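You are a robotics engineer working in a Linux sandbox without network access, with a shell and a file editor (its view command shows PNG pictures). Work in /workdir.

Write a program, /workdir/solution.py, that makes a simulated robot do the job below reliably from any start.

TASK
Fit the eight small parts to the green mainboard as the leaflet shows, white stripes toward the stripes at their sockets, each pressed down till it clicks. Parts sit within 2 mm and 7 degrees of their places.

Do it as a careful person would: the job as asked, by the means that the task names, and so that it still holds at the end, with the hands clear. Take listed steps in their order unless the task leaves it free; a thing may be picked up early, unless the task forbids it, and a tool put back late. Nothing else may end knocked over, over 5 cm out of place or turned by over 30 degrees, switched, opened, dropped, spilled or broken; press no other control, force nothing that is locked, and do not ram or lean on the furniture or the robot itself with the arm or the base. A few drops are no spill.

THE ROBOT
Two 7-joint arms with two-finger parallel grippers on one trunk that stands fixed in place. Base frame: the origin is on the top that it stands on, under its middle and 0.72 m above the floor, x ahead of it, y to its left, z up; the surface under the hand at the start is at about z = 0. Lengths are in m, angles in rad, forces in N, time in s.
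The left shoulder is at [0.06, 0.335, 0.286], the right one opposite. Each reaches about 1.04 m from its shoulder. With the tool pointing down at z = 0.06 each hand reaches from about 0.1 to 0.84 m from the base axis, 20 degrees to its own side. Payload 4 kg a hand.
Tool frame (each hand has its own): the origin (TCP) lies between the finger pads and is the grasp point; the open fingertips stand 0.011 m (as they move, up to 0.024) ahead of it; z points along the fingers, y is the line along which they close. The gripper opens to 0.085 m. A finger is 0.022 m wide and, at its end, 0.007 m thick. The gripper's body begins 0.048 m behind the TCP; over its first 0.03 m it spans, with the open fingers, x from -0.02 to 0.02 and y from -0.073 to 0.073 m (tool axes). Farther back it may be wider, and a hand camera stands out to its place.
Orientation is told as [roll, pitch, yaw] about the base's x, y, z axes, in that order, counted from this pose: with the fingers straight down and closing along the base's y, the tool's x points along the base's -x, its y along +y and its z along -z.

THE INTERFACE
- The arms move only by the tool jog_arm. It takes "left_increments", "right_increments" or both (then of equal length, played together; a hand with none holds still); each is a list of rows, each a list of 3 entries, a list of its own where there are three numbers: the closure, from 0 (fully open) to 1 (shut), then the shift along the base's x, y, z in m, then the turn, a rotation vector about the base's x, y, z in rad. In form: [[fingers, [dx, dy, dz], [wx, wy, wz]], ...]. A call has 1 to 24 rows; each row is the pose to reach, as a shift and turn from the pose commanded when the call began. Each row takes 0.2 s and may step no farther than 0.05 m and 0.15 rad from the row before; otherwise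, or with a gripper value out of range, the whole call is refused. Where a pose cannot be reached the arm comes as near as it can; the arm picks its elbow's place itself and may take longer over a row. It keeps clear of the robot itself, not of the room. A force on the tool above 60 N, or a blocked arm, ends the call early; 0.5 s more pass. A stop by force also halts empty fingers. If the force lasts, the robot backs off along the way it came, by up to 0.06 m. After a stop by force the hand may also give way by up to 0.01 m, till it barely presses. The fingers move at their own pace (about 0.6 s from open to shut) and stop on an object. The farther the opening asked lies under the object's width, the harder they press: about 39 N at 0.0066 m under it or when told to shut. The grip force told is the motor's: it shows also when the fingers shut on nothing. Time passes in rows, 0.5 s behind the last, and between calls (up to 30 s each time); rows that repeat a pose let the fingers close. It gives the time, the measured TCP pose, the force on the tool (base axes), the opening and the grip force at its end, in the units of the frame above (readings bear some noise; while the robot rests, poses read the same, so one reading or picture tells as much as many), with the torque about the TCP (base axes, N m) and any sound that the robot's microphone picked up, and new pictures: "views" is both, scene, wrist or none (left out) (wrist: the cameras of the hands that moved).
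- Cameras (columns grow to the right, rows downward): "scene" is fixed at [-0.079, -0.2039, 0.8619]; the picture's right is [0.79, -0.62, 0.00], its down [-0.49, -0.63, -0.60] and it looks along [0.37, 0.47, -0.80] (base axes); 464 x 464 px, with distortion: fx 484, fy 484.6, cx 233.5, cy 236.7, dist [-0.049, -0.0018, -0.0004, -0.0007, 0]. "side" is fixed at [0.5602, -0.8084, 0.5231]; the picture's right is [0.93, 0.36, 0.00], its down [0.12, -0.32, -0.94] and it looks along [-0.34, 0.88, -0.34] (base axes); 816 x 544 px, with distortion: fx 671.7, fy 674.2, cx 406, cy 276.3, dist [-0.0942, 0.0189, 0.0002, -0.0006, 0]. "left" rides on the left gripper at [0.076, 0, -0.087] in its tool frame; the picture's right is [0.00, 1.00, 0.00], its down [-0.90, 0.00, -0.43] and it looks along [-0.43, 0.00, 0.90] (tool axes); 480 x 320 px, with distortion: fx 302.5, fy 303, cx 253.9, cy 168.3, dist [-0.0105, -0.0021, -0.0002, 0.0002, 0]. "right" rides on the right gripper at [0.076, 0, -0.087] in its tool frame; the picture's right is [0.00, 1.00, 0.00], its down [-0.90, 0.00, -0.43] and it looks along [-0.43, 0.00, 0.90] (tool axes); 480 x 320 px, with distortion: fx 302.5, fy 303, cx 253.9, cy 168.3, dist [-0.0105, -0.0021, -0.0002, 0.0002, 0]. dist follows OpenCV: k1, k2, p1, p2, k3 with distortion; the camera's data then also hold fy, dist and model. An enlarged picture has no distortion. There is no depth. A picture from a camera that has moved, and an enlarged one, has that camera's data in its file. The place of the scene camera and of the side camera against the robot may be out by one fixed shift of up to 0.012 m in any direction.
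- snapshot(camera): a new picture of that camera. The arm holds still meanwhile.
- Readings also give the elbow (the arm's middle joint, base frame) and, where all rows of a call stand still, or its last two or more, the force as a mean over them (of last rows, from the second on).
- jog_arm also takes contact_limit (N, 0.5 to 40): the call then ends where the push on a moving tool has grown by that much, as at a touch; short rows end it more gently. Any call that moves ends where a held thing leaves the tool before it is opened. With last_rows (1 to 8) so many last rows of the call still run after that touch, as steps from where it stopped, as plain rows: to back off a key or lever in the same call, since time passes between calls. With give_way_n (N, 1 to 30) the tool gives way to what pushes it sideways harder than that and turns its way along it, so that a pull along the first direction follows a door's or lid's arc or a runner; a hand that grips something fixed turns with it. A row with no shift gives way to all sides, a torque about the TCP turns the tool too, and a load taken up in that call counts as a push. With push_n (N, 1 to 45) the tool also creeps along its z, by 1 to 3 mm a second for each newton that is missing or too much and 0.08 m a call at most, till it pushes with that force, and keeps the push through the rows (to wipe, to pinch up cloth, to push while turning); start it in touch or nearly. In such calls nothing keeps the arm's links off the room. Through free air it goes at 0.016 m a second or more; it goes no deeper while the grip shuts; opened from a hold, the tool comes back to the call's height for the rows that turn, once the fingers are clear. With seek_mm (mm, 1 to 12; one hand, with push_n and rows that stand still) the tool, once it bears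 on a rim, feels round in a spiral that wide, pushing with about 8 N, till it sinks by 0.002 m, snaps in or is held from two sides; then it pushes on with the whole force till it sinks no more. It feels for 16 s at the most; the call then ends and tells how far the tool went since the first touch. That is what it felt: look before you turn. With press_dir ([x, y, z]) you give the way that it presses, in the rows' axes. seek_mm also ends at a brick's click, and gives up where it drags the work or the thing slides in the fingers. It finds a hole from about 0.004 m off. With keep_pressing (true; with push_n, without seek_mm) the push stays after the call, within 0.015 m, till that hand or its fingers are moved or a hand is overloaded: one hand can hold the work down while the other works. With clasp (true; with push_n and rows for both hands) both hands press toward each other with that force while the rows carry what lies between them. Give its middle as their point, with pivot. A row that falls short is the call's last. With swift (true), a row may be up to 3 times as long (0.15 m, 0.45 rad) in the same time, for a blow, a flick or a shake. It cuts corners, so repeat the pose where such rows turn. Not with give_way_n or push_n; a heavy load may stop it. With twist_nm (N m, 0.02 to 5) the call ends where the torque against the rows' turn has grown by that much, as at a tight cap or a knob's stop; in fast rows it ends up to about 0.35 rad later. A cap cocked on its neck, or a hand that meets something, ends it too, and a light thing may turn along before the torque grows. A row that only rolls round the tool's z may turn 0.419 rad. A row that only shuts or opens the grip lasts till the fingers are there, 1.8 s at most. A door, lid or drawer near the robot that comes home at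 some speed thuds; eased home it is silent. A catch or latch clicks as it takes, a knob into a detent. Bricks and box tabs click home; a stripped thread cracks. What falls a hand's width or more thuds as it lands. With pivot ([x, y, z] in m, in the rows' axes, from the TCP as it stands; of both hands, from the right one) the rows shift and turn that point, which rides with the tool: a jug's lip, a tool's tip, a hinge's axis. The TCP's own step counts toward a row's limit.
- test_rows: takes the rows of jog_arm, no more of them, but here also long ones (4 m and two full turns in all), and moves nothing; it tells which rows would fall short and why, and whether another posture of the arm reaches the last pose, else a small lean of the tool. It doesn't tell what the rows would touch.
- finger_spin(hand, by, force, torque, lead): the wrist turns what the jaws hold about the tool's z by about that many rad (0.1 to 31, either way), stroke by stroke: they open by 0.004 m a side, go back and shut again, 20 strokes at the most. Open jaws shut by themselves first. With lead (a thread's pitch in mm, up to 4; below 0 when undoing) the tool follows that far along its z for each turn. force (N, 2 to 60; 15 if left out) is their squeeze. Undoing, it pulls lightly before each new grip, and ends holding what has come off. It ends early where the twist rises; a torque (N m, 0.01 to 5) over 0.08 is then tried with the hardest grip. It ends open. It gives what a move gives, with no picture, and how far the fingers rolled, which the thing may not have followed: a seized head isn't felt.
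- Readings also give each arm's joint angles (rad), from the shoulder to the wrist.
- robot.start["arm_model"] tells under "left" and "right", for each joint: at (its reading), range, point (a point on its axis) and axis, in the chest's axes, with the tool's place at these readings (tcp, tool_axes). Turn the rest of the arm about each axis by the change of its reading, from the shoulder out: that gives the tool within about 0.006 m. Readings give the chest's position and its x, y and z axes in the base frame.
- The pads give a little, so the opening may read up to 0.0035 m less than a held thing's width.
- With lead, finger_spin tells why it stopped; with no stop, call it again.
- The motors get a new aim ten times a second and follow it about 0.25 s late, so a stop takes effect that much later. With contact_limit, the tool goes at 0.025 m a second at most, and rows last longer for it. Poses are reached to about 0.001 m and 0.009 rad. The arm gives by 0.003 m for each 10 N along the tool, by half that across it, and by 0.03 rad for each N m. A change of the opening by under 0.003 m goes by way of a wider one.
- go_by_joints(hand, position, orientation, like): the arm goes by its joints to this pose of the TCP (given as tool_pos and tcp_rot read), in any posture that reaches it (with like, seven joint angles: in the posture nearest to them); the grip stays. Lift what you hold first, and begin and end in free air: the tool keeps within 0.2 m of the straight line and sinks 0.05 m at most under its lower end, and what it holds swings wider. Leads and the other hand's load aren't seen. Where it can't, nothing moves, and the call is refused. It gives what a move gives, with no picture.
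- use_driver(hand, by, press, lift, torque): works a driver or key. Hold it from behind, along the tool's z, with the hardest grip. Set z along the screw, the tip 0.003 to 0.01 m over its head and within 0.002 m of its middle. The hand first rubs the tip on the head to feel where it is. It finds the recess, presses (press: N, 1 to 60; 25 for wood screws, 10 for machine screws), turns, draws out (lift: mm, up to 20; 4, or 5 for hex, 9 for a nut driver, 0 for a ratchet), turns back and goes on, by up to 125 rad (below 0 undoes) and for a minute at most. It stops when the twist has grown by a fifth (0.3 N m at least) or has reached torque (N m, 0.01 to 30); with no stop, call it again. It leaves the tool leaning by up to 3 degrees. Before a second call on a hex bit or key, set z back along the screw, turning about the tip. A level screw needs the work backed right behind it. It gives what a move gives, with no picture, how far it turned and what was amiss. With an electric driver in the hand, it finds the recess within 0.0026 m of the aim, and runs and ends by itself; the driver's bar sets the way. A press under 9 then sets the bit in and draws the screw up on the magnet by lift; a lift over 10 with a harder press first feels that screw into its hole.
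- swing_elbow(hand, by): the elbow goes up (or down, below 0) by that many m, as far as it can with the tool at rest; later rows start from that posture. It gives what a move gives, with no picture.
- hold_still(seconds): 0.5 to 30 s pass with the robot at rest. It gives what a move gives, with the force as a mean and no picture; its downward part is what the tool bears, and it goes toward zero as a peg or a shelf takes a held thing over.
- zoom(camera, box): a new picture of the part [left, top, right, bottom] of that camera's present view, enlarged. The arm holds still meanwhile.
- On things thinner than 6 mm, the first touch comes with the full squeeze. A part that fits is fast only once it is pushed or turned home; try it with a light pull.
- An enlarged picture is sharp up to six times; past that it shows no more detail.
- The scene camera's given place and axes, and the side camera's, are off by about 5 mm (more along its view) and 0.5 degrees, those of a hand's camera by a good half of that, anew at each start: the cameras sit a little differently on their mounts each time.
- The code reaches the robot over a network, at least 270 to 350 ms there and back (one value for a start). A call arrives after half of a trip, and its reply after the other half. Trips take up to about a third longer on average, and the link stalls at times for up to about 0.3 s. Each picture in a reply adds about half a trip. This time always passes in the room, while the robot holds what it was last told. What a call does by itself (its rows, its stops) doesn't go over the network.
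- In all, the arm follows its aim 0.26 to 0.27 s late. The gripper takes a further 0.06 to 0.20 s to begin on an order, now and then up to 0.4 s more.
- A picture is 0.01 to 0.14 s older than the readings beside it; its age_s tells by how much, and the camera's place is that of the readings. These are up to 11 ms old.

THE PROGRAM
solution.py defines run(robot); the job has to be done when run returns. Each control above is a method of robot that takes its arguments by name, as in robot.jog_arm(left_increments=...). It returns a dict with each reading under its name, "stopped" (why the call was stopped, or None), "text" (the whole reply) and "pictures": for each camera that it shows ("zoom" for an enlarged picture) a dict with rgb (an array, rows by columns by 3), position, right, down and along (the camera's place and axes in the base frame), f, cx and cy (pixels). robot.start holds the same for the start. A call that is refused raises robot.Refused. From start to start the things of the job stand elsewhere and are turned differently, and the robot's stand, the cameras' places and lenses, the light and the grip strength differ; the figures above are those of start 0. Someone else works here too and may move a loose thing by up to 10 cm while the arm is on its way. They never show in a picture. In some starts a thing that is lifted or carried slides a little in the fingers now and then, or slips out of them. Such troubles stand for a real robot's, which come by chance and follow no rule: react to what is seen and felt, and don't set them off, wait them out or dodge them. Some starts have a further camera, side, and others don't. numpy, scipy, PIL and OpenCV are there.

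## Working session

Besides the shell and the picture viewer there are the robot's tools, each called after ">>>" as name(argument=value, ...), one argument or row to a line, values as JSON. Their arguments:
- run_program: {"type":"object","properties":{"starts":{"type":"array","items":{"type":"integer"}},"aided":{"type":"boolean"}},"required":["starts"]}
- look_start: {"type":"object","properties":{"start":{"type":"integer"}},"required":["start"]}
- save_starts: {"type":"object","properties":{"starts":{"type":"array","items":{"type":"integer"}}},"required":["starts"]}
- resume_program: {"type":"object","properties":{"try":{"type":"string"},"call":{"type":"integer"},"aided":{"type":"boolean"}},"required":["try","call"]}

Start 0 reads:
clock: 0.0
left_tool_pos: [0.4074, 0.4713, 0.3202]
left_tcp_rot: [0.0, 0.0, 0.0]
left_wrist_force: [0.0, 0.5, 0.2]
left_ft_torque: [0.01, 0.01, 0.02]
left_gripper_width: 0.0853
left_grasp_force: 0.2
left_joint angles: [0.028, 0.168, 0.501, 1.648, -0.082, 1.347, -2.656]
left_elbow: [0.1347, 0.333, 0.7011]
right_tool_pos: [0.3748, 0.0324, 0.2653]
right_tcp_rot: [0.0, 0.0, 0.0]
right_wrist_force: [-0.8, 0.3, -1.1]
right_ft_torque: [0.0, 0.02, -0.02]
right_gripper_width: 0.0852
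right_grasp_force: 0.1
right_joint angles: [0.853, 0.44, 0.002, 1.428, -0.002, 1.274, 2.29]
right_elbow: [0.1816, -0.1961, 0.6659]
chest position: [-0.0001, -0.0001, 0.2859]
chest axes: [[1.0, 0.0, 0.0], [0.0, 1.0, 0.0], [0.0, 0.0, 1.0]]
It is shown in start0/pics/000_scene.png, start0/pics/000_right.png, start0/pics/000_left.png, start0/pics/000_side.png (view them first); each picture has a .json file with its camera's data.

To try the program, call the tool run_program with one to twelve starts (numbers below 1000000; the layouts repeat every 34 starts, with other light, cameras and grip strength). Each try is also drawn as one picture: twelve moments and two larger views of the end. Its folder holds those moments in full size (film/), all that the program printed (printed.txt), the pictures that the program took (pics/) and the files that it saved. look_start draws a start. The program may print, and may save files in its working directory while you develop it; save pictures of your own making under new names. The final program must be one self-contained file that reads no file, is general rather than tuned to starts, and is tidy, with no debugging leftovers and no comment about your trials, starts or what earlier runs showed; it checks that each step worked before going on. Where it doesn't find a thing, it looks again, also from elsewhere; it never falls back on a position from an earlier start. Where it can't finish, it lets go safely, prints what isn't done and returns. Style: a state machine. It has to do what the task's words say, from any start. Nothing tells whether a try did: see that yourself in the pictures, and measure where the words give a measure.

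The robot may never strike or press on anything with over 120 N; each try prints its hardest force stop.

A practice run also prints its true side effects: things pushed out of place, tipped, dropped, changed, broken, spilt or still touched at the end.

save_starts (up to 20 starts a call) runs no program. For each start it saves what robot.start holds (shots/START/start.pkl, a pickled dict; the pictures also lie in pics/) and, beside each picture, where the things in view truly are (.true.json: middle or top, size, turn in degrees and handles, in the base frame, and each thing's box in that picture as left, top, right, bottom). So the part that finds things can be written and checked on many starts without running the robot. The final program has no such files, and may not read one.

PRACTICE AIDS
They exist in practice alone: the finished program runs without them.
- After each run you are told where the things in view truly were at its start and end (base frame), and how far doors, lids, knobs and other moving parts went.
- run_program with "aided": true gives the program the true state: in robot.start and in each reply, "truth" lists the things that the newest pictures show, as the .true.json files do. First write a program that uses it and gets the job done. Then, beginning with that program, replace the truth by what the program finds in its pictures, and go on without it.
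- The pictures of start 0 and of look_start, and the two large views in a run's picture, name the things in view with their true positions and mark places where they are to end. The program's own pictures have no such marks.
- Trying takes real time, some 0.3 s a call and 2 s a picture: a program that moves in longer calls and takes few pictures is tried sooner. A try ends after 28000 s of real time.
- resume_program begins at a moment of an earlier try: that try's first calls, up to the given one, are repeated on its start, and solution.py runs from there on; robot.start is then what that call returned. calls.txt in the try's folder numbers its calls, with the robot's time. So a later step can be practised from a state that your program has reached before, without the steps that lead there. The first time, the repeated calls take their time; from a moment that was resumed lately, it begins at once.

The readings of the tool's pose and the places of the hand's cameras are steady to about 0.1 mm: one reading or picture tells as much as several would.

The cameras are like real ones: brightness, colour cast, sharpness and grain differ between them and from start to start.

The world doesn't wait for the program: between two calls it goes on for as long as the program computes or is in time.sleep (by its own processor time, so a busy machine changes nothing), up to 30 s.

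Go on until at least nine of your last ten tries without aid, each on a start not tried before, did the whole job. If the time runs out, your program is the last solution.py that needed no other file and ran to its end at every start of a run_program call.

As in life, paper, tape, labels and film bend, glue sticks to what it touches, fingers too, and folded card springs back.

```bash
cd /workdir; ls -laR . | head -50; nproc; free -g; cat start0/pics/*.json
```

```text
.:
total 16
drwxr-xr-x  4 agent agent 4096 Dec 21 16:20 .
drwxr-xr-x 22 root  root  4096 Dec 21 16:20 ..
drwxr-xr-x  2 agent agent 4096 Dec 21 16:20 pics
drwxr-xr-x  3 agent agent 4096 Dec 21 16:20 start0

./pics:
total 8
drwxr-xr-x 2 agent agent 4096 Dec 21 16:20 .
drwxr-xr-x 4 agent agent 4096 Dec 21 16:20 ..

./start0:
total 12
drwxr-xr-x 3 agent agent 4096 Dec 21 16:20 .
drwxr-xr-x 4 agent agent 4096 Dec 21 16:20 ..
drwxr-xr-x 2 agent agent 4096 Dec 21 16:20 pics

./start0/pics:
total 1292
drwxr-xr-x 2 agent agent   4096 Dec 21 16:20 .
drwxr-xr-x 3 agent agent   4096 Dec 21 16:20 ..
-rw-r--r-- 1 agent agent    273 Jan  1  1970 000_left.json
-rw-r--r-- 1 agent agent 181365 Jan  1  1970 000_left.png
-rw-r--r-- 1 agent agent    275 Jan  1  1970 000_right.json
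-rw-r--r-- 1 agent agent 196883 Jan  1  1970 000_right.png
-rw-r--r-- 1 agent agent    279 Jan  1  1970 000_scene.json
-rw-r--r-- 1 agent agent 316352 Jan  1  1970 000_scene.png
-rw-r--r-- 1 agent agent    276 Jan  1  1970 000_side.json
-rw-r--r-- 1 agent agent 589950 Jan  1  1970 000_side.png
2
               total        used        free      shared  buff/cache   available
Mem:               3           0           3           0           0           3
Swap:              0           0           0
{"position": [0.3316, 0.4716, 0.4075], "right": [0.0001, 1.0, 0.0005], "down": [0.903, -0.0004, 0.4295], "along": [0.4295, 0.0004, -0.903], "f": 302.5, "cx": 253.9, "cy": 168.3, "fy": 303.0, "dist": [-0.0105, -0.0021, -0.0002, 0.0002, 0], "model": "radial", "age_s": 0.029}{"position": [0.2974, 0.0313, 0.3517], "right": [0.0005, 1.0, 0.0005], "down": [0.9031, -0.0006, 0.4295], "along": [0.4295, 0.0002, -0.9031], "f": 302.5, "cx": 253.9, "cy": 168.3, "fy": 303.0, "dist": [-0.0105, -0.0021, -0.0002, 0.0002, 0], "model": "radial", "age_s": 0.037}{"position": [-0.079, -0.2039, 0.8619], "right": [0.7867, -0.6174, 0.0], "down": [-0.4942, -0.6297, -0.5994], "along": [0.3701, 0.4715, -0.8004], "f": 484.0, "cx": 233.5, "cy": 236.7, "fy": 484.6, "dist": [-0.049, -0.0018, -0.0004, -0.0007, 0], "model": "radial", "age_s": 0.024}{"position": [0.5602, -0.8084, 0.5231], "right": [0.9326, 0.3609, 0.0], "down": [0.1235, -0.3192, -0.9396], "along": [-0.3391, 0.8763, -0.3423], "f": 671.7, "cx": 406.0, "cy": 276.3, "fy": 674.2, "dist": [-0.0942, 0.0189, 0.0002, -0.0006, 0], "model": "radial", "age_s": 0.03}
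```

View /workdir/start0/pics/000_scene.png

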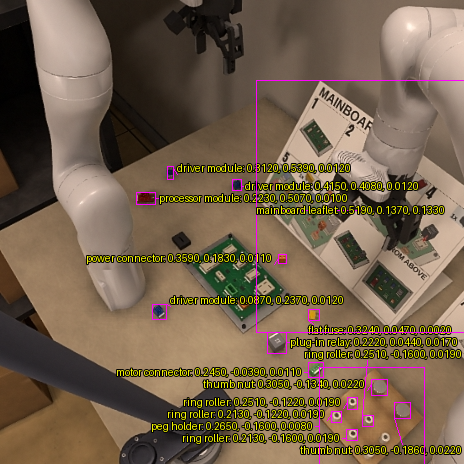

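View /workdir/start0/pics/000_right.png

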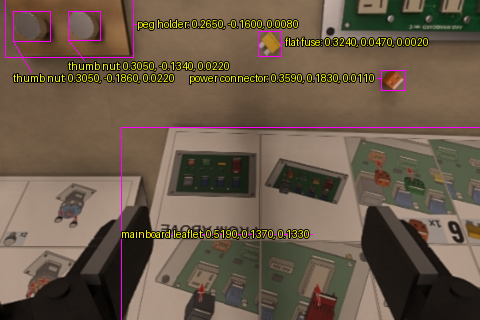

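View /workdir/start0/pics/000_left.png

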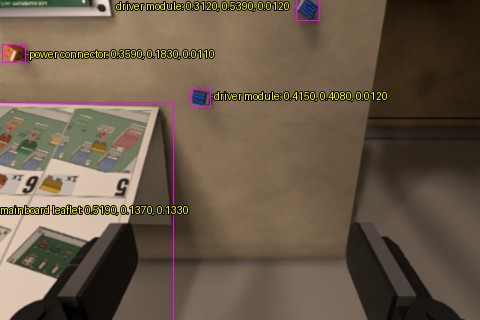

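View /workdir/start0/pics/000_side.png

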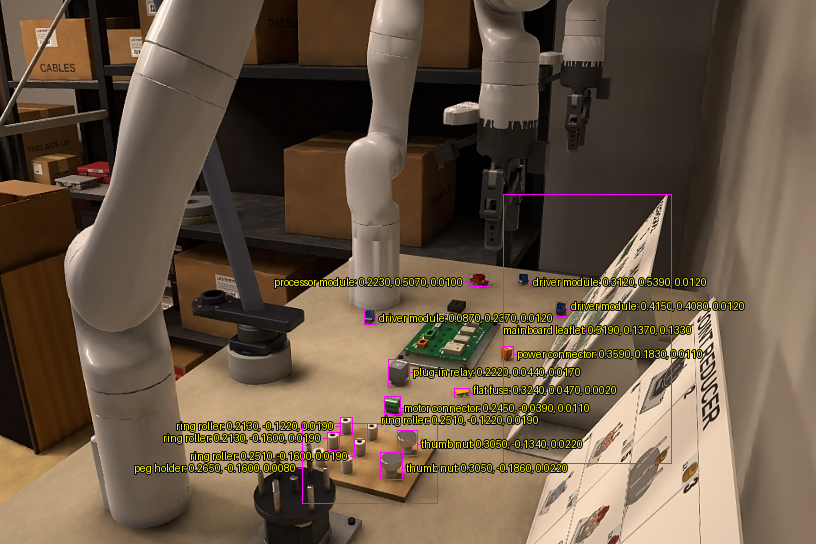

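>>> save_starts(
  starts=[0,1,2,3,4,5,6,7,8,9,10,11,12,13,14,15,16,17,18,19],
)

```text
shots/0: start.pkl, pics/000_scene.true.json, pics/000_right.true.json, pics/000_left.true.json, pics/000_side.true.json
shots/1: start.pkl, pics/000_scene.true.json, pics/000_right.true.json, pics/000_left.true.json, pics/000_side.true.json
shots/2: start.pkl, pics/000_scene.true.json, pics/000_right.true.json, pics/000_left.true.json, pics/000_side.true.json
shots/3: start.pkl, pics/000_scene.true.json, pics/000_right.true.json, pics/000_left.true.json, pics/000_side.true.json
shots/4: start.pkl, pics/000_scene.true.json, pics/000_right.true.json, pics/000_left.true.json, pics/000_side.true.json
shots/5: start.pkl, pics/000_scene.true.json, pics/000_right.true.json, pics/000_left.true.json, pics/000_side.true.json
shots/6: start.pkl, pics/000_scene.true.json, pics/000_right.true.json, pics/000_left.true.json, pics/000_side.true.json
shots/7: start.pkl, pics/000_scene.true.json, pics/000_right.true.json, pics/000_left.true.json, pics/000_side.true.json
shots/8: start.pkl, pics/000_scene.true.json, pics/000_right.true.json, pics/000_left.true.json, pics/000_side.true.json
shots/9: start.pkl, pics/000_scene.true.json, pics/000_right.true.json, pics/000_left.true.json, pics/000_side.true.json
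shots/10: start.pkl, pics/000_scene.true.json, pics/000_right.true.json, pics/000_left.true.json, pics/000_side.true.json
shots/11: start.pkl, pics/000_scene.true.json, pics/000_right.true.json, pics/000_left.true.json, pics/000_side.true.json
shots/12: start.pkl, pics/000_scene.true.json, pics/000_right.true.json, pics/000_left.true.json, pics/000_side.true.json
shots/13: start.pkl, pics/000_scene.true.json, pics/000_right.true.json, pics/000_left.true.json, pics/000_side.true.json
shots/14: start.pkl, pics/000_scene.true.json, pics/000_right.true.json, pics/000_left.true.json, pics/000_side.true.json
shots/15: start.pkl, pics/000_scene.true.json, pics/000_right.true.json, pics/000_left.true.json, pics/000_side.true.json
shots/16: start.pkl, pics/000_scene.true.json, pics/000_right.true.json, pics/000_left.true.json, pics/000_side.true.json
shots/17: start.pkl, pics/000_scene.true.json, pics/000_right.true.json, pics/000_left.true.json, pics/000_side.true.json
shots/18: start.pkl, pics/000_scene.true.json, pics/000_right.true.json, pics/000_left.true.json, pics/000_side.true.json
shots/19: start.pkl, pics/000_scene.true.json, pics/000_right.true.json, pics/000_left.true.json, pics/000_side.true.json
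```

```bash
cd /workdir; ls -R shots/0; cat shots/0/pics/000_scene.true.json; echo; python3 -c "
import pickle
s=pickle.load(open('shots/0/start.pkl','rb'))
for k,v in s.items():
    if k=='pictures':
        for c,p in v.items(): print(c,{a:(b if a!='rgb' else b.shape) for a,b in p.items()})
    else: print(k,repr(v))
"; python3 -V; python3 -c "import cv2,scipy,numpy;print(cv2.__version__,scipy.__version__,numpy.__version__)"; pip list 2>/dev/null
```

```text
shots/0:
pics
start.pkl

shots/0/pics:
000_left.json
000_left.png
000_left.true.json
000_right.json
000_right.png
000_right.true.json
000_scene.json
000_scene.png
000_scene.true.json
000_side.json
000_side.png
000_side.true.json
{"time_s": 0.0, "things": [{"name": "driver module", "centre": [0.087, 0.237, 0.012], "size": [0.015, 0.022, 0.023], "yaw": 6.0, "tilt": 0, "foot_top_z": [0.0, 0.023], "box": [152, 304, 166, 319]}, {"name": "driver module", "centre": [0.312, 0.539, 0.012], "size": [0.015, 0.022, 0.023], "yaw": -32.0, "tilt": 0, "foot_top_z": [0.0, 0.023], "box": [167, 166, 173, 179]}, {"name": "driver module", "centre": [0.415, 0.408, 0.012], "size": [0.015, 0.022, 0.023], "yaw": 167.0, "tilt": 0, "foot_top_z": [0.0, 0.023], "box": [232, 179, 241, 190]}, {"name": "processor module", "centre": [0.223, 0.507, 0.01], "size": [0.021, 0.042, 0.02], "yaw": -124.0, "tilt": 0, "foot_top_z": [0.0, 0.02], "box": [136, 192, 155, 204]}, {"name": "plug-in relay", "centre": [0.222, 0.044, 0.017], "size": [0.024, 0.026, 0.033], "yaw": 173.0, "tilt": 0, "foot_top_z": [0.0, 0.033], "box": [267, 332, 286, 353]}, {"name": "flat fuse", "centre": [0.324, 0.047, 0.002], "size": [0.019, 0.005, 0.019], "yaw": -139.0, "tilt": 87, "foot_top_z": [-0.001, 0.005], "box": [308, 309, 319, 320]}, {"name": "motor connector", "centre": [0.245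, -0.039, 0.011], "size": [0.02, 0.013, 0.021], "yaw": 0.0, "tilt": 0, "foot_top_z": [0.0, 0.021], "box": [308, 362, 323, 377]}, {"name": "power connector", "centre": [0.359, 0.183, 0.011], "size": [0.015, 0.013, 0.021], "yaw": 142.0, "tilt": 0, "foot_top_z": [0.0, 0.021], "box": [278, 254, 286, 263]}, {"name": "mainboard leaflet", "centre": [0.519, 0.137, 0.133], "size": [0.42, 0.193, 0.265], "yaw": -92.0, "tilt": 0, "foot_top_z": [0.0, 0.265], "box": [256, 80, 474, 332]}, {"name": "thumb nut", "centre": [0.305, -0.134, 0.022], "size": [0.025, 0.025, 0.026], "yaw": -90.0, "tilt": 0, "foot_top_z": [0.009, 0.035], "box": [371, 379, 387, 395]}, {"name": "ring roller", "centre": [0.251, -0.122, 0.019], "size": [0.014, 0.013, 0.02], "yaw": -90.0, "tilt": 0, "foot_top_z": [0.009, 0.029], "box": [347, 397, 357, 409]}, {"name": "thumb nut", "centre": [0.305, -0.186, 0.022], "size": [0.025, 0.025, 0.026], "yaw": -90.0, "tilt": 0, "foot_top_z": [0.009, 0.035], "box": [394, 402, 410, 418]}, {"name": "ring roller", "centre": [0.213, -0.122, 0.019], "size": [0.014, 0.013, 0.02], "yaw": -90.0, "tilt": 0, "foot_top_z": [0.009, 0.029], "box": [331, 411, 341, 422]}, {"name": "ring roller", "centre": [0.251, -0.16, 0.019], "size": [0.014, 0.013, 0.02], "yaw": -90.0, "tilt": 0, "foot_top_z": [0.009, 0.029], "box": [362, 415, 373, 426]}, {"name": "peg holder", "centre": [0.265, -0.16, 0.008], "size": [0.116, 0.14, 0.015], "yaw": -90.0, "tilt": 0, "foot_top_z": [0.0, 0.015], "box": [319, 367, 424, 473]}, {"name": "ring roller", "centre": [0.213, -0.16, 0.019], "size": [0.014, 0.013, 0.02], "yaw": -90.0, "tilt": 0, "foot_top_z": [0.009, 0.029], "box": [346, 429, 357, 440]}]}
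stopped None
text 'clock: 0.0\nleft_tool_pos: [0.4074, 0.4713, 0.3202]\nleft_tcp_rot: [0.0, 0.0, 0.0]\nleft_wrist_force: [0.0, 0.5, 0.2]\nleft_ft_torque: [0.01, 0.01, 0.02]\nleft_gripper_width: 0.0853\nleft_grasp_force: 0.2\nleft_joint angles: [0.028, 0.168, 0.501, 1.648, -0.082, 1.347, -2.656]\nleft_elbow: [0.1347, 0.333, 0.7011]\nright_tool_pos: [0.3748, 0.0324, 0.2653]\nright_tcp_rot: [0.0, 0.0, 0.0]\nright_wrist_force: [-0.8, 0.3, -1.1]\nright_ft_torque: [0.0, 0.02, -0.02]\nright_gripper_width: 0.0852\nright_grasp_force: 0.1\nright_joint angles: [0.853, 0.44, 0.002, 1.428, -0.002, 1.274, 2.29]\nright_elbow: [0.1816, -0.1961, 0.6659]\nchest position: [-0.0001, -0.0001, 0.2859]\nchest axes: [[1.0, 0.0, 0.0], [0.0, 1.0, 0.0], [0.0, 0.0, 1.0]]'
clock 0.0
left_tool_pos [0.4074, 0.4713, 0.3202]
left_tcp_rot [0.0, 0.0, 0.0]
left_wrist_force [0.0, 0.5, 0.2]
left_ft_torque [0.01, 0.01, 0.02]
left_gripper_width 0.0853
left_grasp_force 0.2
left_joint angles [0.028, 0.168, 0.501, 1.648, -0.082, 1.347, -2.656]
left_elbow [0.1347, 0.333, 0.7011]
right_tool_pos [0.3748, 0.0324, 0.2653]
right_tcp_rot [0.0, 0.0, 0.0]
right_wrist_force [-0.8, 0.3, -1.1]
right_ft_torque [0.0, 0.02, -0.02]
right_gripper_width 0.0852
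right_grasp_force 0.1
right_joint angles [0.853, 0.44, 0.002, 1.428, -0.002, 1.274, 2.29]
right_elbow [0.1816, -0.1961, 0.6659]
chest position [-0.0001, -0.0001, 0.2859]
chest axes [[1.0, 0.0, 0.0], [0.0, 1.0, 0.0], [0.0, 0.0, 1.0]]
scene {'position': array([-0.079 , -0.2039,  0.8619]), 'right': array([ 0.7867, -0.6174,  0.    ]), 'down': array([-0.4942, -0.6297, -0.5994]), 'along': array([ 0.3701,  0.4715, -0.8004]), 'f': 484.0, 'cx': 233.5, 'cy': 236.7, 'fy': 484.6, 'dist': array([-0.049 , -0.0018, -0.0004, -0.0007,  0.    ]), 'model': 'radial', 'age_s': 0.024, 'rgb': (464, 464, 3)}
right {'position': array([0.2974, 0.0313, 0.3517]), 'right': array([5.e-04, 1.e+00, 5.e-04]), 'down': array([ 9.031e-01, -6.000e-04,  4.295e-01]), 'along': array([ 4.295e-01,  2.000e-04, -9.031e-01]), 'f': 302.5, 'cx': 253.9, 'cy': 168.3, 'fy': 303.0, 'dist': array([-0.0105, -0.0021, -0.0002,  0.0002,  0.    ]), 'model': 'radial', 'age_s': 0.037, 'rgb': (320, 480, 3)}
left {'position': array([0.3316, 0.4716, 0.4075]), 'right': array([1.e-04, 1.e+00, 5.e-04]), 'down': array([ 9.030e-01, -4.000e-04,  4.295e-01]), 'along': array([ 4.295e-01,  4.000e-04, -9.030e-01]), 'f': 302.5, 'cx': 253.9, 'cy': 168.3, 'fy': 303.0, 'dist': array([-0.0105, -0.0021, -0.0002,  0.0002,  0.    ]), 'model': 'radial', 'age_s': 0.029, 'rgb': (320, 480, 3)}
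side {'position': array([ 0.5602, -0.8084,  0.5231]), 'right': array([0.9326, 0.3609, 0.    ]), 'down': array([ 0.1235, -0.3192, -0.9396]), 'along': array([-0.3391,  0.8763, -0.3423]), 'f': 671.7, 'cx': 406.0, 'cy': 276.3, 'fy': 674.2, 'dist': array([-0.0942,  0.0189,  0.0002, -0.0006,  0.    ]), 'model': 'radial', 'age_s': 0.03, 'rgb': (544, 816, 3)}
arm_model {'left': {'at': [0.0274, 0.16738, 0.50091, 1.64829, -0.08221, 1.3467, -2.65622], 'range': [[-3.05433, 3.05433], [-2.19911, 2.19911], [-3.05433, 3.05433], [0.03491, 2.53073], [-3.05433, 3.05433], [-2.04204, 2.04204], [-3.05433, 3.05433]], 'point': [[0.06, 0.33, -0.1283], [0.0601, 0.3354, 0.0], [0.0954, 0.3408, 0.2075], [0.1333, 0.3341, 0.4144], [0.3158, 0.4234, 0.3676], [0.4073, 0.4714, 0.3441], [0.4074, 0.4713, 0.1766]], 'axis': [[0.0, 0.0, -1.0], [0.0274, 0.9996, 0.0], [0.1666, -0.0046, 0.986], [-0.4492, 0.8898, 0.08], [0.8622, 0.4552, -0.2221], [-0.4669, 0.8843, -0.0001], [0.0002, 0.0, -1.0]], 'slides': [False, False, False, False, False, False, False], 'tcp': [0.4074, 0.4713, 0.0346], 'tool_axes': [[-1.0, -0.0004, -0.0002], [-0.0004, 1.0, 0.0], [0.0002, 0.0, -1.0]]}, 'right': {'at': [0.85382, 0.44, 0.00192, 1.42698, -0.00087, 1.27444, 2.28987], 'range': [[-3.05433, 3.05433], [-2.19911, 2.19911], [-3.05433, 3.05433], [0.03491, 2.53073], [-3.05433, 3.05433], [-2.04204, 2.04204], [-3.05433, 3.05433]], 'point': [[0.06, -0.33, -0.1283], [0.0641, -0.3335, 0.0], [0.1277, -0.2702, 0.1904], [0.1818, -0.1984, 0.3807], [0.3083, -0.0442, 0.3199], [0.3749, 0.0321, 0.2889], [0.3748, 0.0323, 0.1215]], 'axis': [[0.0, 0.0, 1.0], [-0.7538, 0.6571, 0.0], [-0.2799, -0.3211, -0.9047], [-0.7526, 0.6584, -0.0008], [-0.6299, -0.7197, 0.2919], [-0.7525, 0.6586, 0.0001], [0.0, -0.0002, 1.0]], 'slides': [False, False, False, False, False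, False, False], 'tcp': [0.3748, 0.0323, -0.0206], 'tool_axes': [[-1.0, 0.0, 0.0], [0.0, 1.0, 0.0002], [0.0, 0.0002, -1.0]]}}
Python 3.13.15
4.12.0 1.16.1 2.3.5
```

>>> save_starts(
  starts=[20,21,22,23,24,25,26,27,28,29,30,31,32,33],
)

```text
shots/20: start.pkl, pics/000_scene.true.json, pics/000_right.true.json, pics/000_left.true.json, pics/000_side.true.json
shots/21: start.pkl, pics/000_scene.true.json, pics/000_right.true.json, pics/000_left.true.json, pics/000_side.true.json
shots/22: start.pkl, pics/000_scene.true.json, pics/000_right.true.json, pics/000_left.true.json, pics/000_side.true.json
shots/23: start.pkl, pics/000_scene.true.json, pics/000_right.true.json, pics/000_left.true.json, pics/000_side.true.json
shots/24: start.pkl, pics/000_scene.true.json, pics/000_right.true.json, pics/000_left.true.json, pics/000_side.true.json
shots/25: start.pkl, pics/000_scene.true.json, pics/000_right.true.json, pics/000_left.true.json, pics/000_side.true.json
shots/26: start.pkl, pics/000_scene.true.json, pics/000_right.true.json, pics/000_left.true.json, pics/000_side.true.json
shots/27: start.pkl, pics/000_scene.true.json, pics/000_right.true.json, pics/000_left.true.json, pics/000_side.true.json
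shots/28: start.pkl, pics/000_scene.true.json, pics/000_right.true.json, pics/000_left.true.json, pics/000_side.true.json
shots/29: start.pkl, pics/000_scene.true.json, pics/000_right.true.json, pics/000_left.true.json, pics/000_side.true.json
shots/30: start.pkl, pics/000_scene.true.json, pics/000_right.true.json, pics/000_left.true.json, pics/000_side.true.json
shots/31: start.pkl, pics/000_scene.true.json, pics/000_right.true.json, pics/000_left.true.json, pics/000_side.true.json
shots/32: start.pkl, pics/000_scene.true.json, pics/000_right.true.json, pics/000_left.true.json, pics/000_side.true.json
shots/33: start.pkl, pics/000_scene.true.json, pics/000_right.true.json, pics/000_left.true.json, pics/000_side.true.json
```

```bash
cd /workdir; mkdir -p view dev; cat > dev/mont.py <<'E'
import pickle, numpy as np, cv2, json, sys
from PIL import Image
S=[pickle.load(open(f'shots/{i}/start.pkl','rb')) for i in range(34)]
for i,s in enumerate(S):
    p=s['pictures']
    print(i,list(p),p['scene']['position'],p['scene']['rgb'].shape,p['scene']['f'],p['left']['f'],p['left']['rgb'].shape,s['left_tool_pos'],s['right_tool_pos'],s['left_tcp_rot'],s['right_tcp_rot'],s['chest position'])
for k in range(3):
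    ims=[]
    for i in range(12*k,12*k+12):
        im=S[i]['pictures']['scene']['rgb'].copy() if i<34 else np.zeros((464,464,3),np.uint8)
        im=cv2.resize(im,(464,464))
        cv2.putText(im,str(i),(5,25),0,0.9,(255,255,0),2); ims.append(im)
    Image.fromarray(np.vstack([np.hstack(ims[r*4:r*4+4]) for r in range(3)])).save(f'view/m{k}.png')
E
python3 dev/mont.py
```

```text
0 ['scene', 'right', 'left', 'side'] [-0.079  -0.2039  0.8619] (464, 464, 3) 484.0 302.5 (320, 480, 3) [0.4074, 0.4713, 0.3202] [0.3748, 0.0324, 0.2653] [0.0, 0.0, 0.0] [0.0, 0.0, 0.0] [-0.0001, -0.0001, 0.2859]
1 ['scene', 'right', 'left', 'side'] [-0.3461 -0.363   0.92  ] (464, 464, 3) 593.1 302.5 (320, 480, 3) [0.4059, 0.4782, 0.2744] [0.376, 0.0135, 0.2852] [0.0, 0.0, 0.0] [0.0, 0.0, 0.0] [0.0, 0.0, 0.2858]
2 ['scene', 'right', 'left', 'side'] [-0.1009  0.7336  0.7312] (464, 464, 3) 459.9 302.5 (320, 480, 3) [0.4105, 0.5452, 0.3384] [0.376, 0.0163, 0.3261] [0.0, 0.0, 0.0] [0.002, 0.0, 0.0] [0.0, 0.0, 0.2859]
3 ['scene', 'right', 'left', 'side'] [-0.1023 -0.359   0.7152] (464, 464, 3) 495.8 302.5 (320, 480, 3) [0.4752, 0.5833, 0.2819] [0.3753, 0.0244, 0.246] [0.0, 0.0, 0.0] [0.0, 0.0, 0.0] [0.0001, -0.0001, 0.2857]
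4 ['scene', 'right', 'left', 'side'] [-0.1659 -0.1039  0.8408] (464, 464, 3) 564.3 302.5 (320, 480, 3) [0.4584, 0.5968, 0.2979] [0.3762, 0.0049, 0.2747] [0.0, 0.0, 0.0] [0.0, 0.0, 0.0] [0.0001, 0.0001, 0.2857]
5 ['scene', 'right', 'left', 'side'] [-0.2467 -0.3808  0.784 ] (464, 464, 3) 537.6 302.5 (320, 480, 3) [0.4115, 0.4733, 0.2818] [0.374, 0.0439, 0.3444] [0.0, 0.0, 0.0] [0.002, 0.0, 0.0] [-0.0001, 0.0003, 0.2858]
6 ['scene', 'right', 'left', 'side'] [-0.015  -0.1934  0.8178] (464, 464, 3) 430.8 302.5 (320, 480, 3) [0.4629, 0.5929, 0.2729] [0.3757, 0.0196, 0.3207] [0.0, 0.0, 0.0] [0.0, 0.0, 0.0] [0.0001, -0.0, 0.2859]
7 ['scene', 'right', 'left', 'side'] [-0.2688 -0.5572  0.9381] (464, 464, 3) 593.1 302.5 (320, 480, 3) [0.3546, 0.5171, 0.342] [0.3757, 0.0149, 0.3051] [0.0, 0.0, 0.0] [0.0, 0.0, 0.0] [-0.0, 0.0002, 0.2859]
8 ['scene', 'right', 'left', 'side'] [-0.0333 -0.3259  0.7157] (464, 464, 3) 498.7 302.5 (320, 480, 3) [0.4207, 0.6237, 0.2909] [0.3733, 0.0478, 0.3148] [0.0, 0.0, 0.0] [0.0, 0.0, 0.0] [-0.0001, 0.0, 0.2858]
9 ['scene', 'right', 'left', 'side'] [0.3371 1.0033 0.6677] (464, 464, 3) 491.1 302.5 (320, 480, 3) [0.4408, 0.6097, 0.3051] [0.3748, 0.035, 0.315] [0.0, 0.0, 0.0] [0.0, 0.0, 0.0] [0.0001, 0.0001, 0.2857]
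10 ['scene', 'right', 'left', 'side'] [-0.1011 -0.4139  0.8092] (464, 464, 3) 499.5 302.5 (320, 480, 3) [0.4163, 0.1953, 0.3373] [0.3662, -0.0861, 0.3529] [0.0, 0.0, 0.0] [0.0, 0.0, 0.0] [-0.0, 0.0, 0.2858]
11 ['scene', 'right', 'left', 'side'] [-0.1899 -0.2545  0.9438] (464, 464, 3) 456.1 302.5 (320, 480, 3) [0.4853, 0.5738, 0.2913] [0.3744, 0.0386, 0.2985] [0.0, 0.0, 0.0] [0.0, 0.0, 0.0] [-0.0002, -0.0001, 0.286]
12 ['scene', 'right', 'left', 'side'] [-0.009  -0.3239  0.8531] (464, 464, 3) 451.3 302.5 (320, 480, 3) [0.4455, 0.6065, 0.28] [0.376, 0.0003, 0.2993] [0.0, 0.0, 0.0] [0.0, 0.0, 0.0] [0.0002, -0.0, 0.2858]
13 ['scene', 'right', 'left', 'side'] [-0.07    0.7604  0.772 ] (464, 464, 3) 461.1 302.5 (320, 480, 3) [0.3837, 0.496, 0.3131] [0.3749, 0.0323, 0.3042] [0.0, 0.0, 0.0] [0.0, 0.0, 0.0] [-0.0001, -0.0001, 0.2858]
14 ['scene', 'right', 'left', 'side'] [-0.0071 -0.2004  0.8672] (464, 464, 3) 447.0 302.5 (320, 480, 3) [0.4046, 0.4218, 0.2857] [0.3757, 0.0115, 0.3492] [0.0, -0.002, 0.0] [0.0, 0.0, 0.0] [0.0001, -0.0, 0.2858]
15 ['scene', 'right', 'left', 'side'] [-0.0384 -0.2579  0.7271] (464, 464, 3) 484.2 302.5 (320, 480, 3) [0.4225, 0.6227, 0.2543] [0.3754, 0.0263, 0.2641] [0.0, 0.0, 0.0] [0.0, 0.0, 0.0] [-0.0001, 0.0001, 0.286]
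16 ['scene', 'right', 'left', 'side'] [0.4242 0.8654 0.8124] (464, 464, 3) 492.1 302.5 (320, 480, 3) [0.1676, 0.6624, 0.2688] [0.3743, 0.0378, 0.3172] [0.0, 0.0, 0.0] [0.0, 0.0, 0.0] [0.0001, 0.0001, 0.2858]
17 ['scene', 'right', 'left', 'side'] [-0.1505 -0.1997  0.811 ] (464, 464, 3) 578.9 302.5 (320, 480, 3) [0.4978, 0.5225, 0.2756] [0.3751, 0.0293, 0.3288] [0.0, 0.0, 0.0] [0.0, 0.0, 0.0] [-0.0001, 0.0001, 0.2857]
18 ['scene', 'right', 'left', 'side'] [-0.2249 -0.2993  0.6811] (464, 464, 3) 464.3 302.5 (320, 480, 3) [0.3919, 0.5271, 0.3315] [0.3757, 0.0178, 0.2769] [0.0, 0.0, 0.0] [0.0, 0.0, 0.0] [0.0, -0.0002, 0.2857]
19 ['scene', 'right', 'left', 'side'] [-0.228  -0.2974  0.6353] (464, 464, 3) 430.6 302.5 (320, 480, 3) [0.4415, 0.6093, 0.2619] [0.376, 0.0042, 0.3436] [0.0, 0.0, 0.0] [0.002, 0.0, 0.0] [0.0001, -0.0, 0.2858]
20 ['scene', 'right', 'left', 'side'] [0.2547 1.0624 0.8177] (464, 464, 3) 452.0 302.5 (320, 480, 3) [0.0623, 0.677, 0.3374] [0.3718, 0.0565, 0.2738] [0.0, 0.0, 0.0] [0.0, -0.004, 0.0] [0.0001, 0.0, 0.2857]
21 ['scene', 'right', 'left', 'side'] [ 0.4124 -0.6072  0.7485] (464, 464, 3) 429.6 302.5 (320, 480, 3) [0.537, 0.0841, 0.291] [0.4816, -0.2518, 0.2543] [0.0, 0.0, 0.0] [0.0, 0.0, 0.0] [0.0001, -0.0001, 0.2858]
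22 ['scene', 'right', 'left', 'side'] [ 0.4258 -0.6877  0.6066] (464, 464, 3) 588.3 302.5 (320, 480, 3) [0.394, 0.2373, 0.3158] [0.4928, -0.2295, 0.2858] [0.002, 0.0, 0.0] [0.0, -0.002, -0.002] [0.0001, 0.0, 0.2857]
23 ['scene', 'right', 'left', 'side'] [0.2423 0.9107 0.8461] (464, 464, 3) 473.3 302.5 (320, 480, 3) [0.0622, 0.6765, 0.306] [0.3761, 0.0096, 0.3067] [0.0, 0.0, 0.0] [0.0, 0.0, 0.0] [-0.0001, 0.0001, 0.2857]
24 ['scene', 'right', 'left', 'side'] [-0.0666 -0.5212  0.8971] (464, 464, 3) 593.1 302.5 (320, 480, 3) [0.4352, 0.4512, 0.2553] [0.4512, 0.0893, 0.2975] [0.0, 0.0, 0.0] [0.0, 0.0, 0.0] [0.0001, 0.0001, 0.286]
25 ['scene', 'right', 'left', 'side'] [-0.2266 -0.3154  0.836 ] (464, 464, 3) 509.4 302.5 (320, 480, 3) [0.4405, 0.4766, 0.2516] [0.3742, 0.0374, 0.2673] [0.0, 0.0, 0.0] [0.0, 0.0, 0.0] [-0.0001, -0.0001, 0.2859]
26 ['scene', 'right', 'left', 'side'] [-0.165  -0.3187  0.6618] (464, 464, 3) 525.6 302.5 (320, 480, 3) [0.4454, 0.498, 0.2943] [0.3758, -0.0168, 0.2502] [0.0, -0.002, 0.0] [0.002, 0.0, 0.0] [-0.0001, -0.0001, 0.2858]
27 ['scene', 'right', 'left', 'side'] [0.3578 0.0752 0.9734] (464, 464, 3) 496.3 302.5 (320, 480, 3) [0.4046, 0.4793, 0.3376] [0.3755, 0.026, 0.3383] [0.0, 0.0, 0.0] [0.002, -0.002, 0.0] [0.0001, -0.0, 0.2858]
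28 ['scene', 'right', 'left', 'side'] [ 0.015  -0.3356  0.7614] (464, 464, 3) 454.2 302.5 (320, 480, 3) [0.4432, 0.6081, 0.3123] [0.3764, 0.0027, 0.3158] [0.0, 0.0, 0.0] [0.0, 0.0, 0.0] [0.0, -0.0, 0.2858]
29 ['scene', 'right', 'left', 'side'] [-0.2206 -0.2443  0.7004] (464, 464, 3) 428.0 302.5 (320, 480, 3) [0.4342, 0.4987, 0.3031] [0.3757, 0.0197, 0.3178] [0.0, 0.0, 0.0] [0.002, 0.0, 0.0] [0.0, 0.0, 0.2858]
30 ['scene', 'right', 'left', 'side'] [-0.0694 -0.3116  0.6126] (464, 464, 3) 453.9 302.5 (320, 480, 3) [0.3705, 0.5058, 0.3369] [0.373, 0.0505, 0.3448] [0.0, 0.0, 0.0] [0.0, 0.0, 0.0] [-0.0, -0.0002, 0.2858]
31 ['scene', 'right', 'left', 'side'] [-0.0262 -0.1769  0.8273] (464, 464, 3) 477.1 302.5 (320, 480, 3) [0.4273, 0.4793, 0.3146] [0.369, 0.0735, 0.3365] [0.0, 0.0, 0.0] [0.0, 0.0, 0.0] [0.0001, -0.0001, 0.2858]
32 ['scene', 'right', 'left', 'side'] [-0.2436 -0.2597  1.1084] (464, 464, 3) 593.1 302.5 (320, 480, 3) [0.3851, 0.495, 0.3399] [0.3721, 0.0561, 0.3256] [0.0, 0.0, 0.0] [0.002, 0.0, 0.0] [-0.0001, 0.0001, 0.286]
33 ['scene', 'right', 'left', 'side'] [-0.4239  1.0043  0.6566] (464, 464, 3) 464.2 302.5 (320, 480, 3) [0.0619, 0.6765, 0.3537] [0.3754, 0.0253, 0.3404] [0.0, 0.0, 0.0] [0.0, 0.0, 0.0] [-0.0, 0.0, 0.2858]
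```

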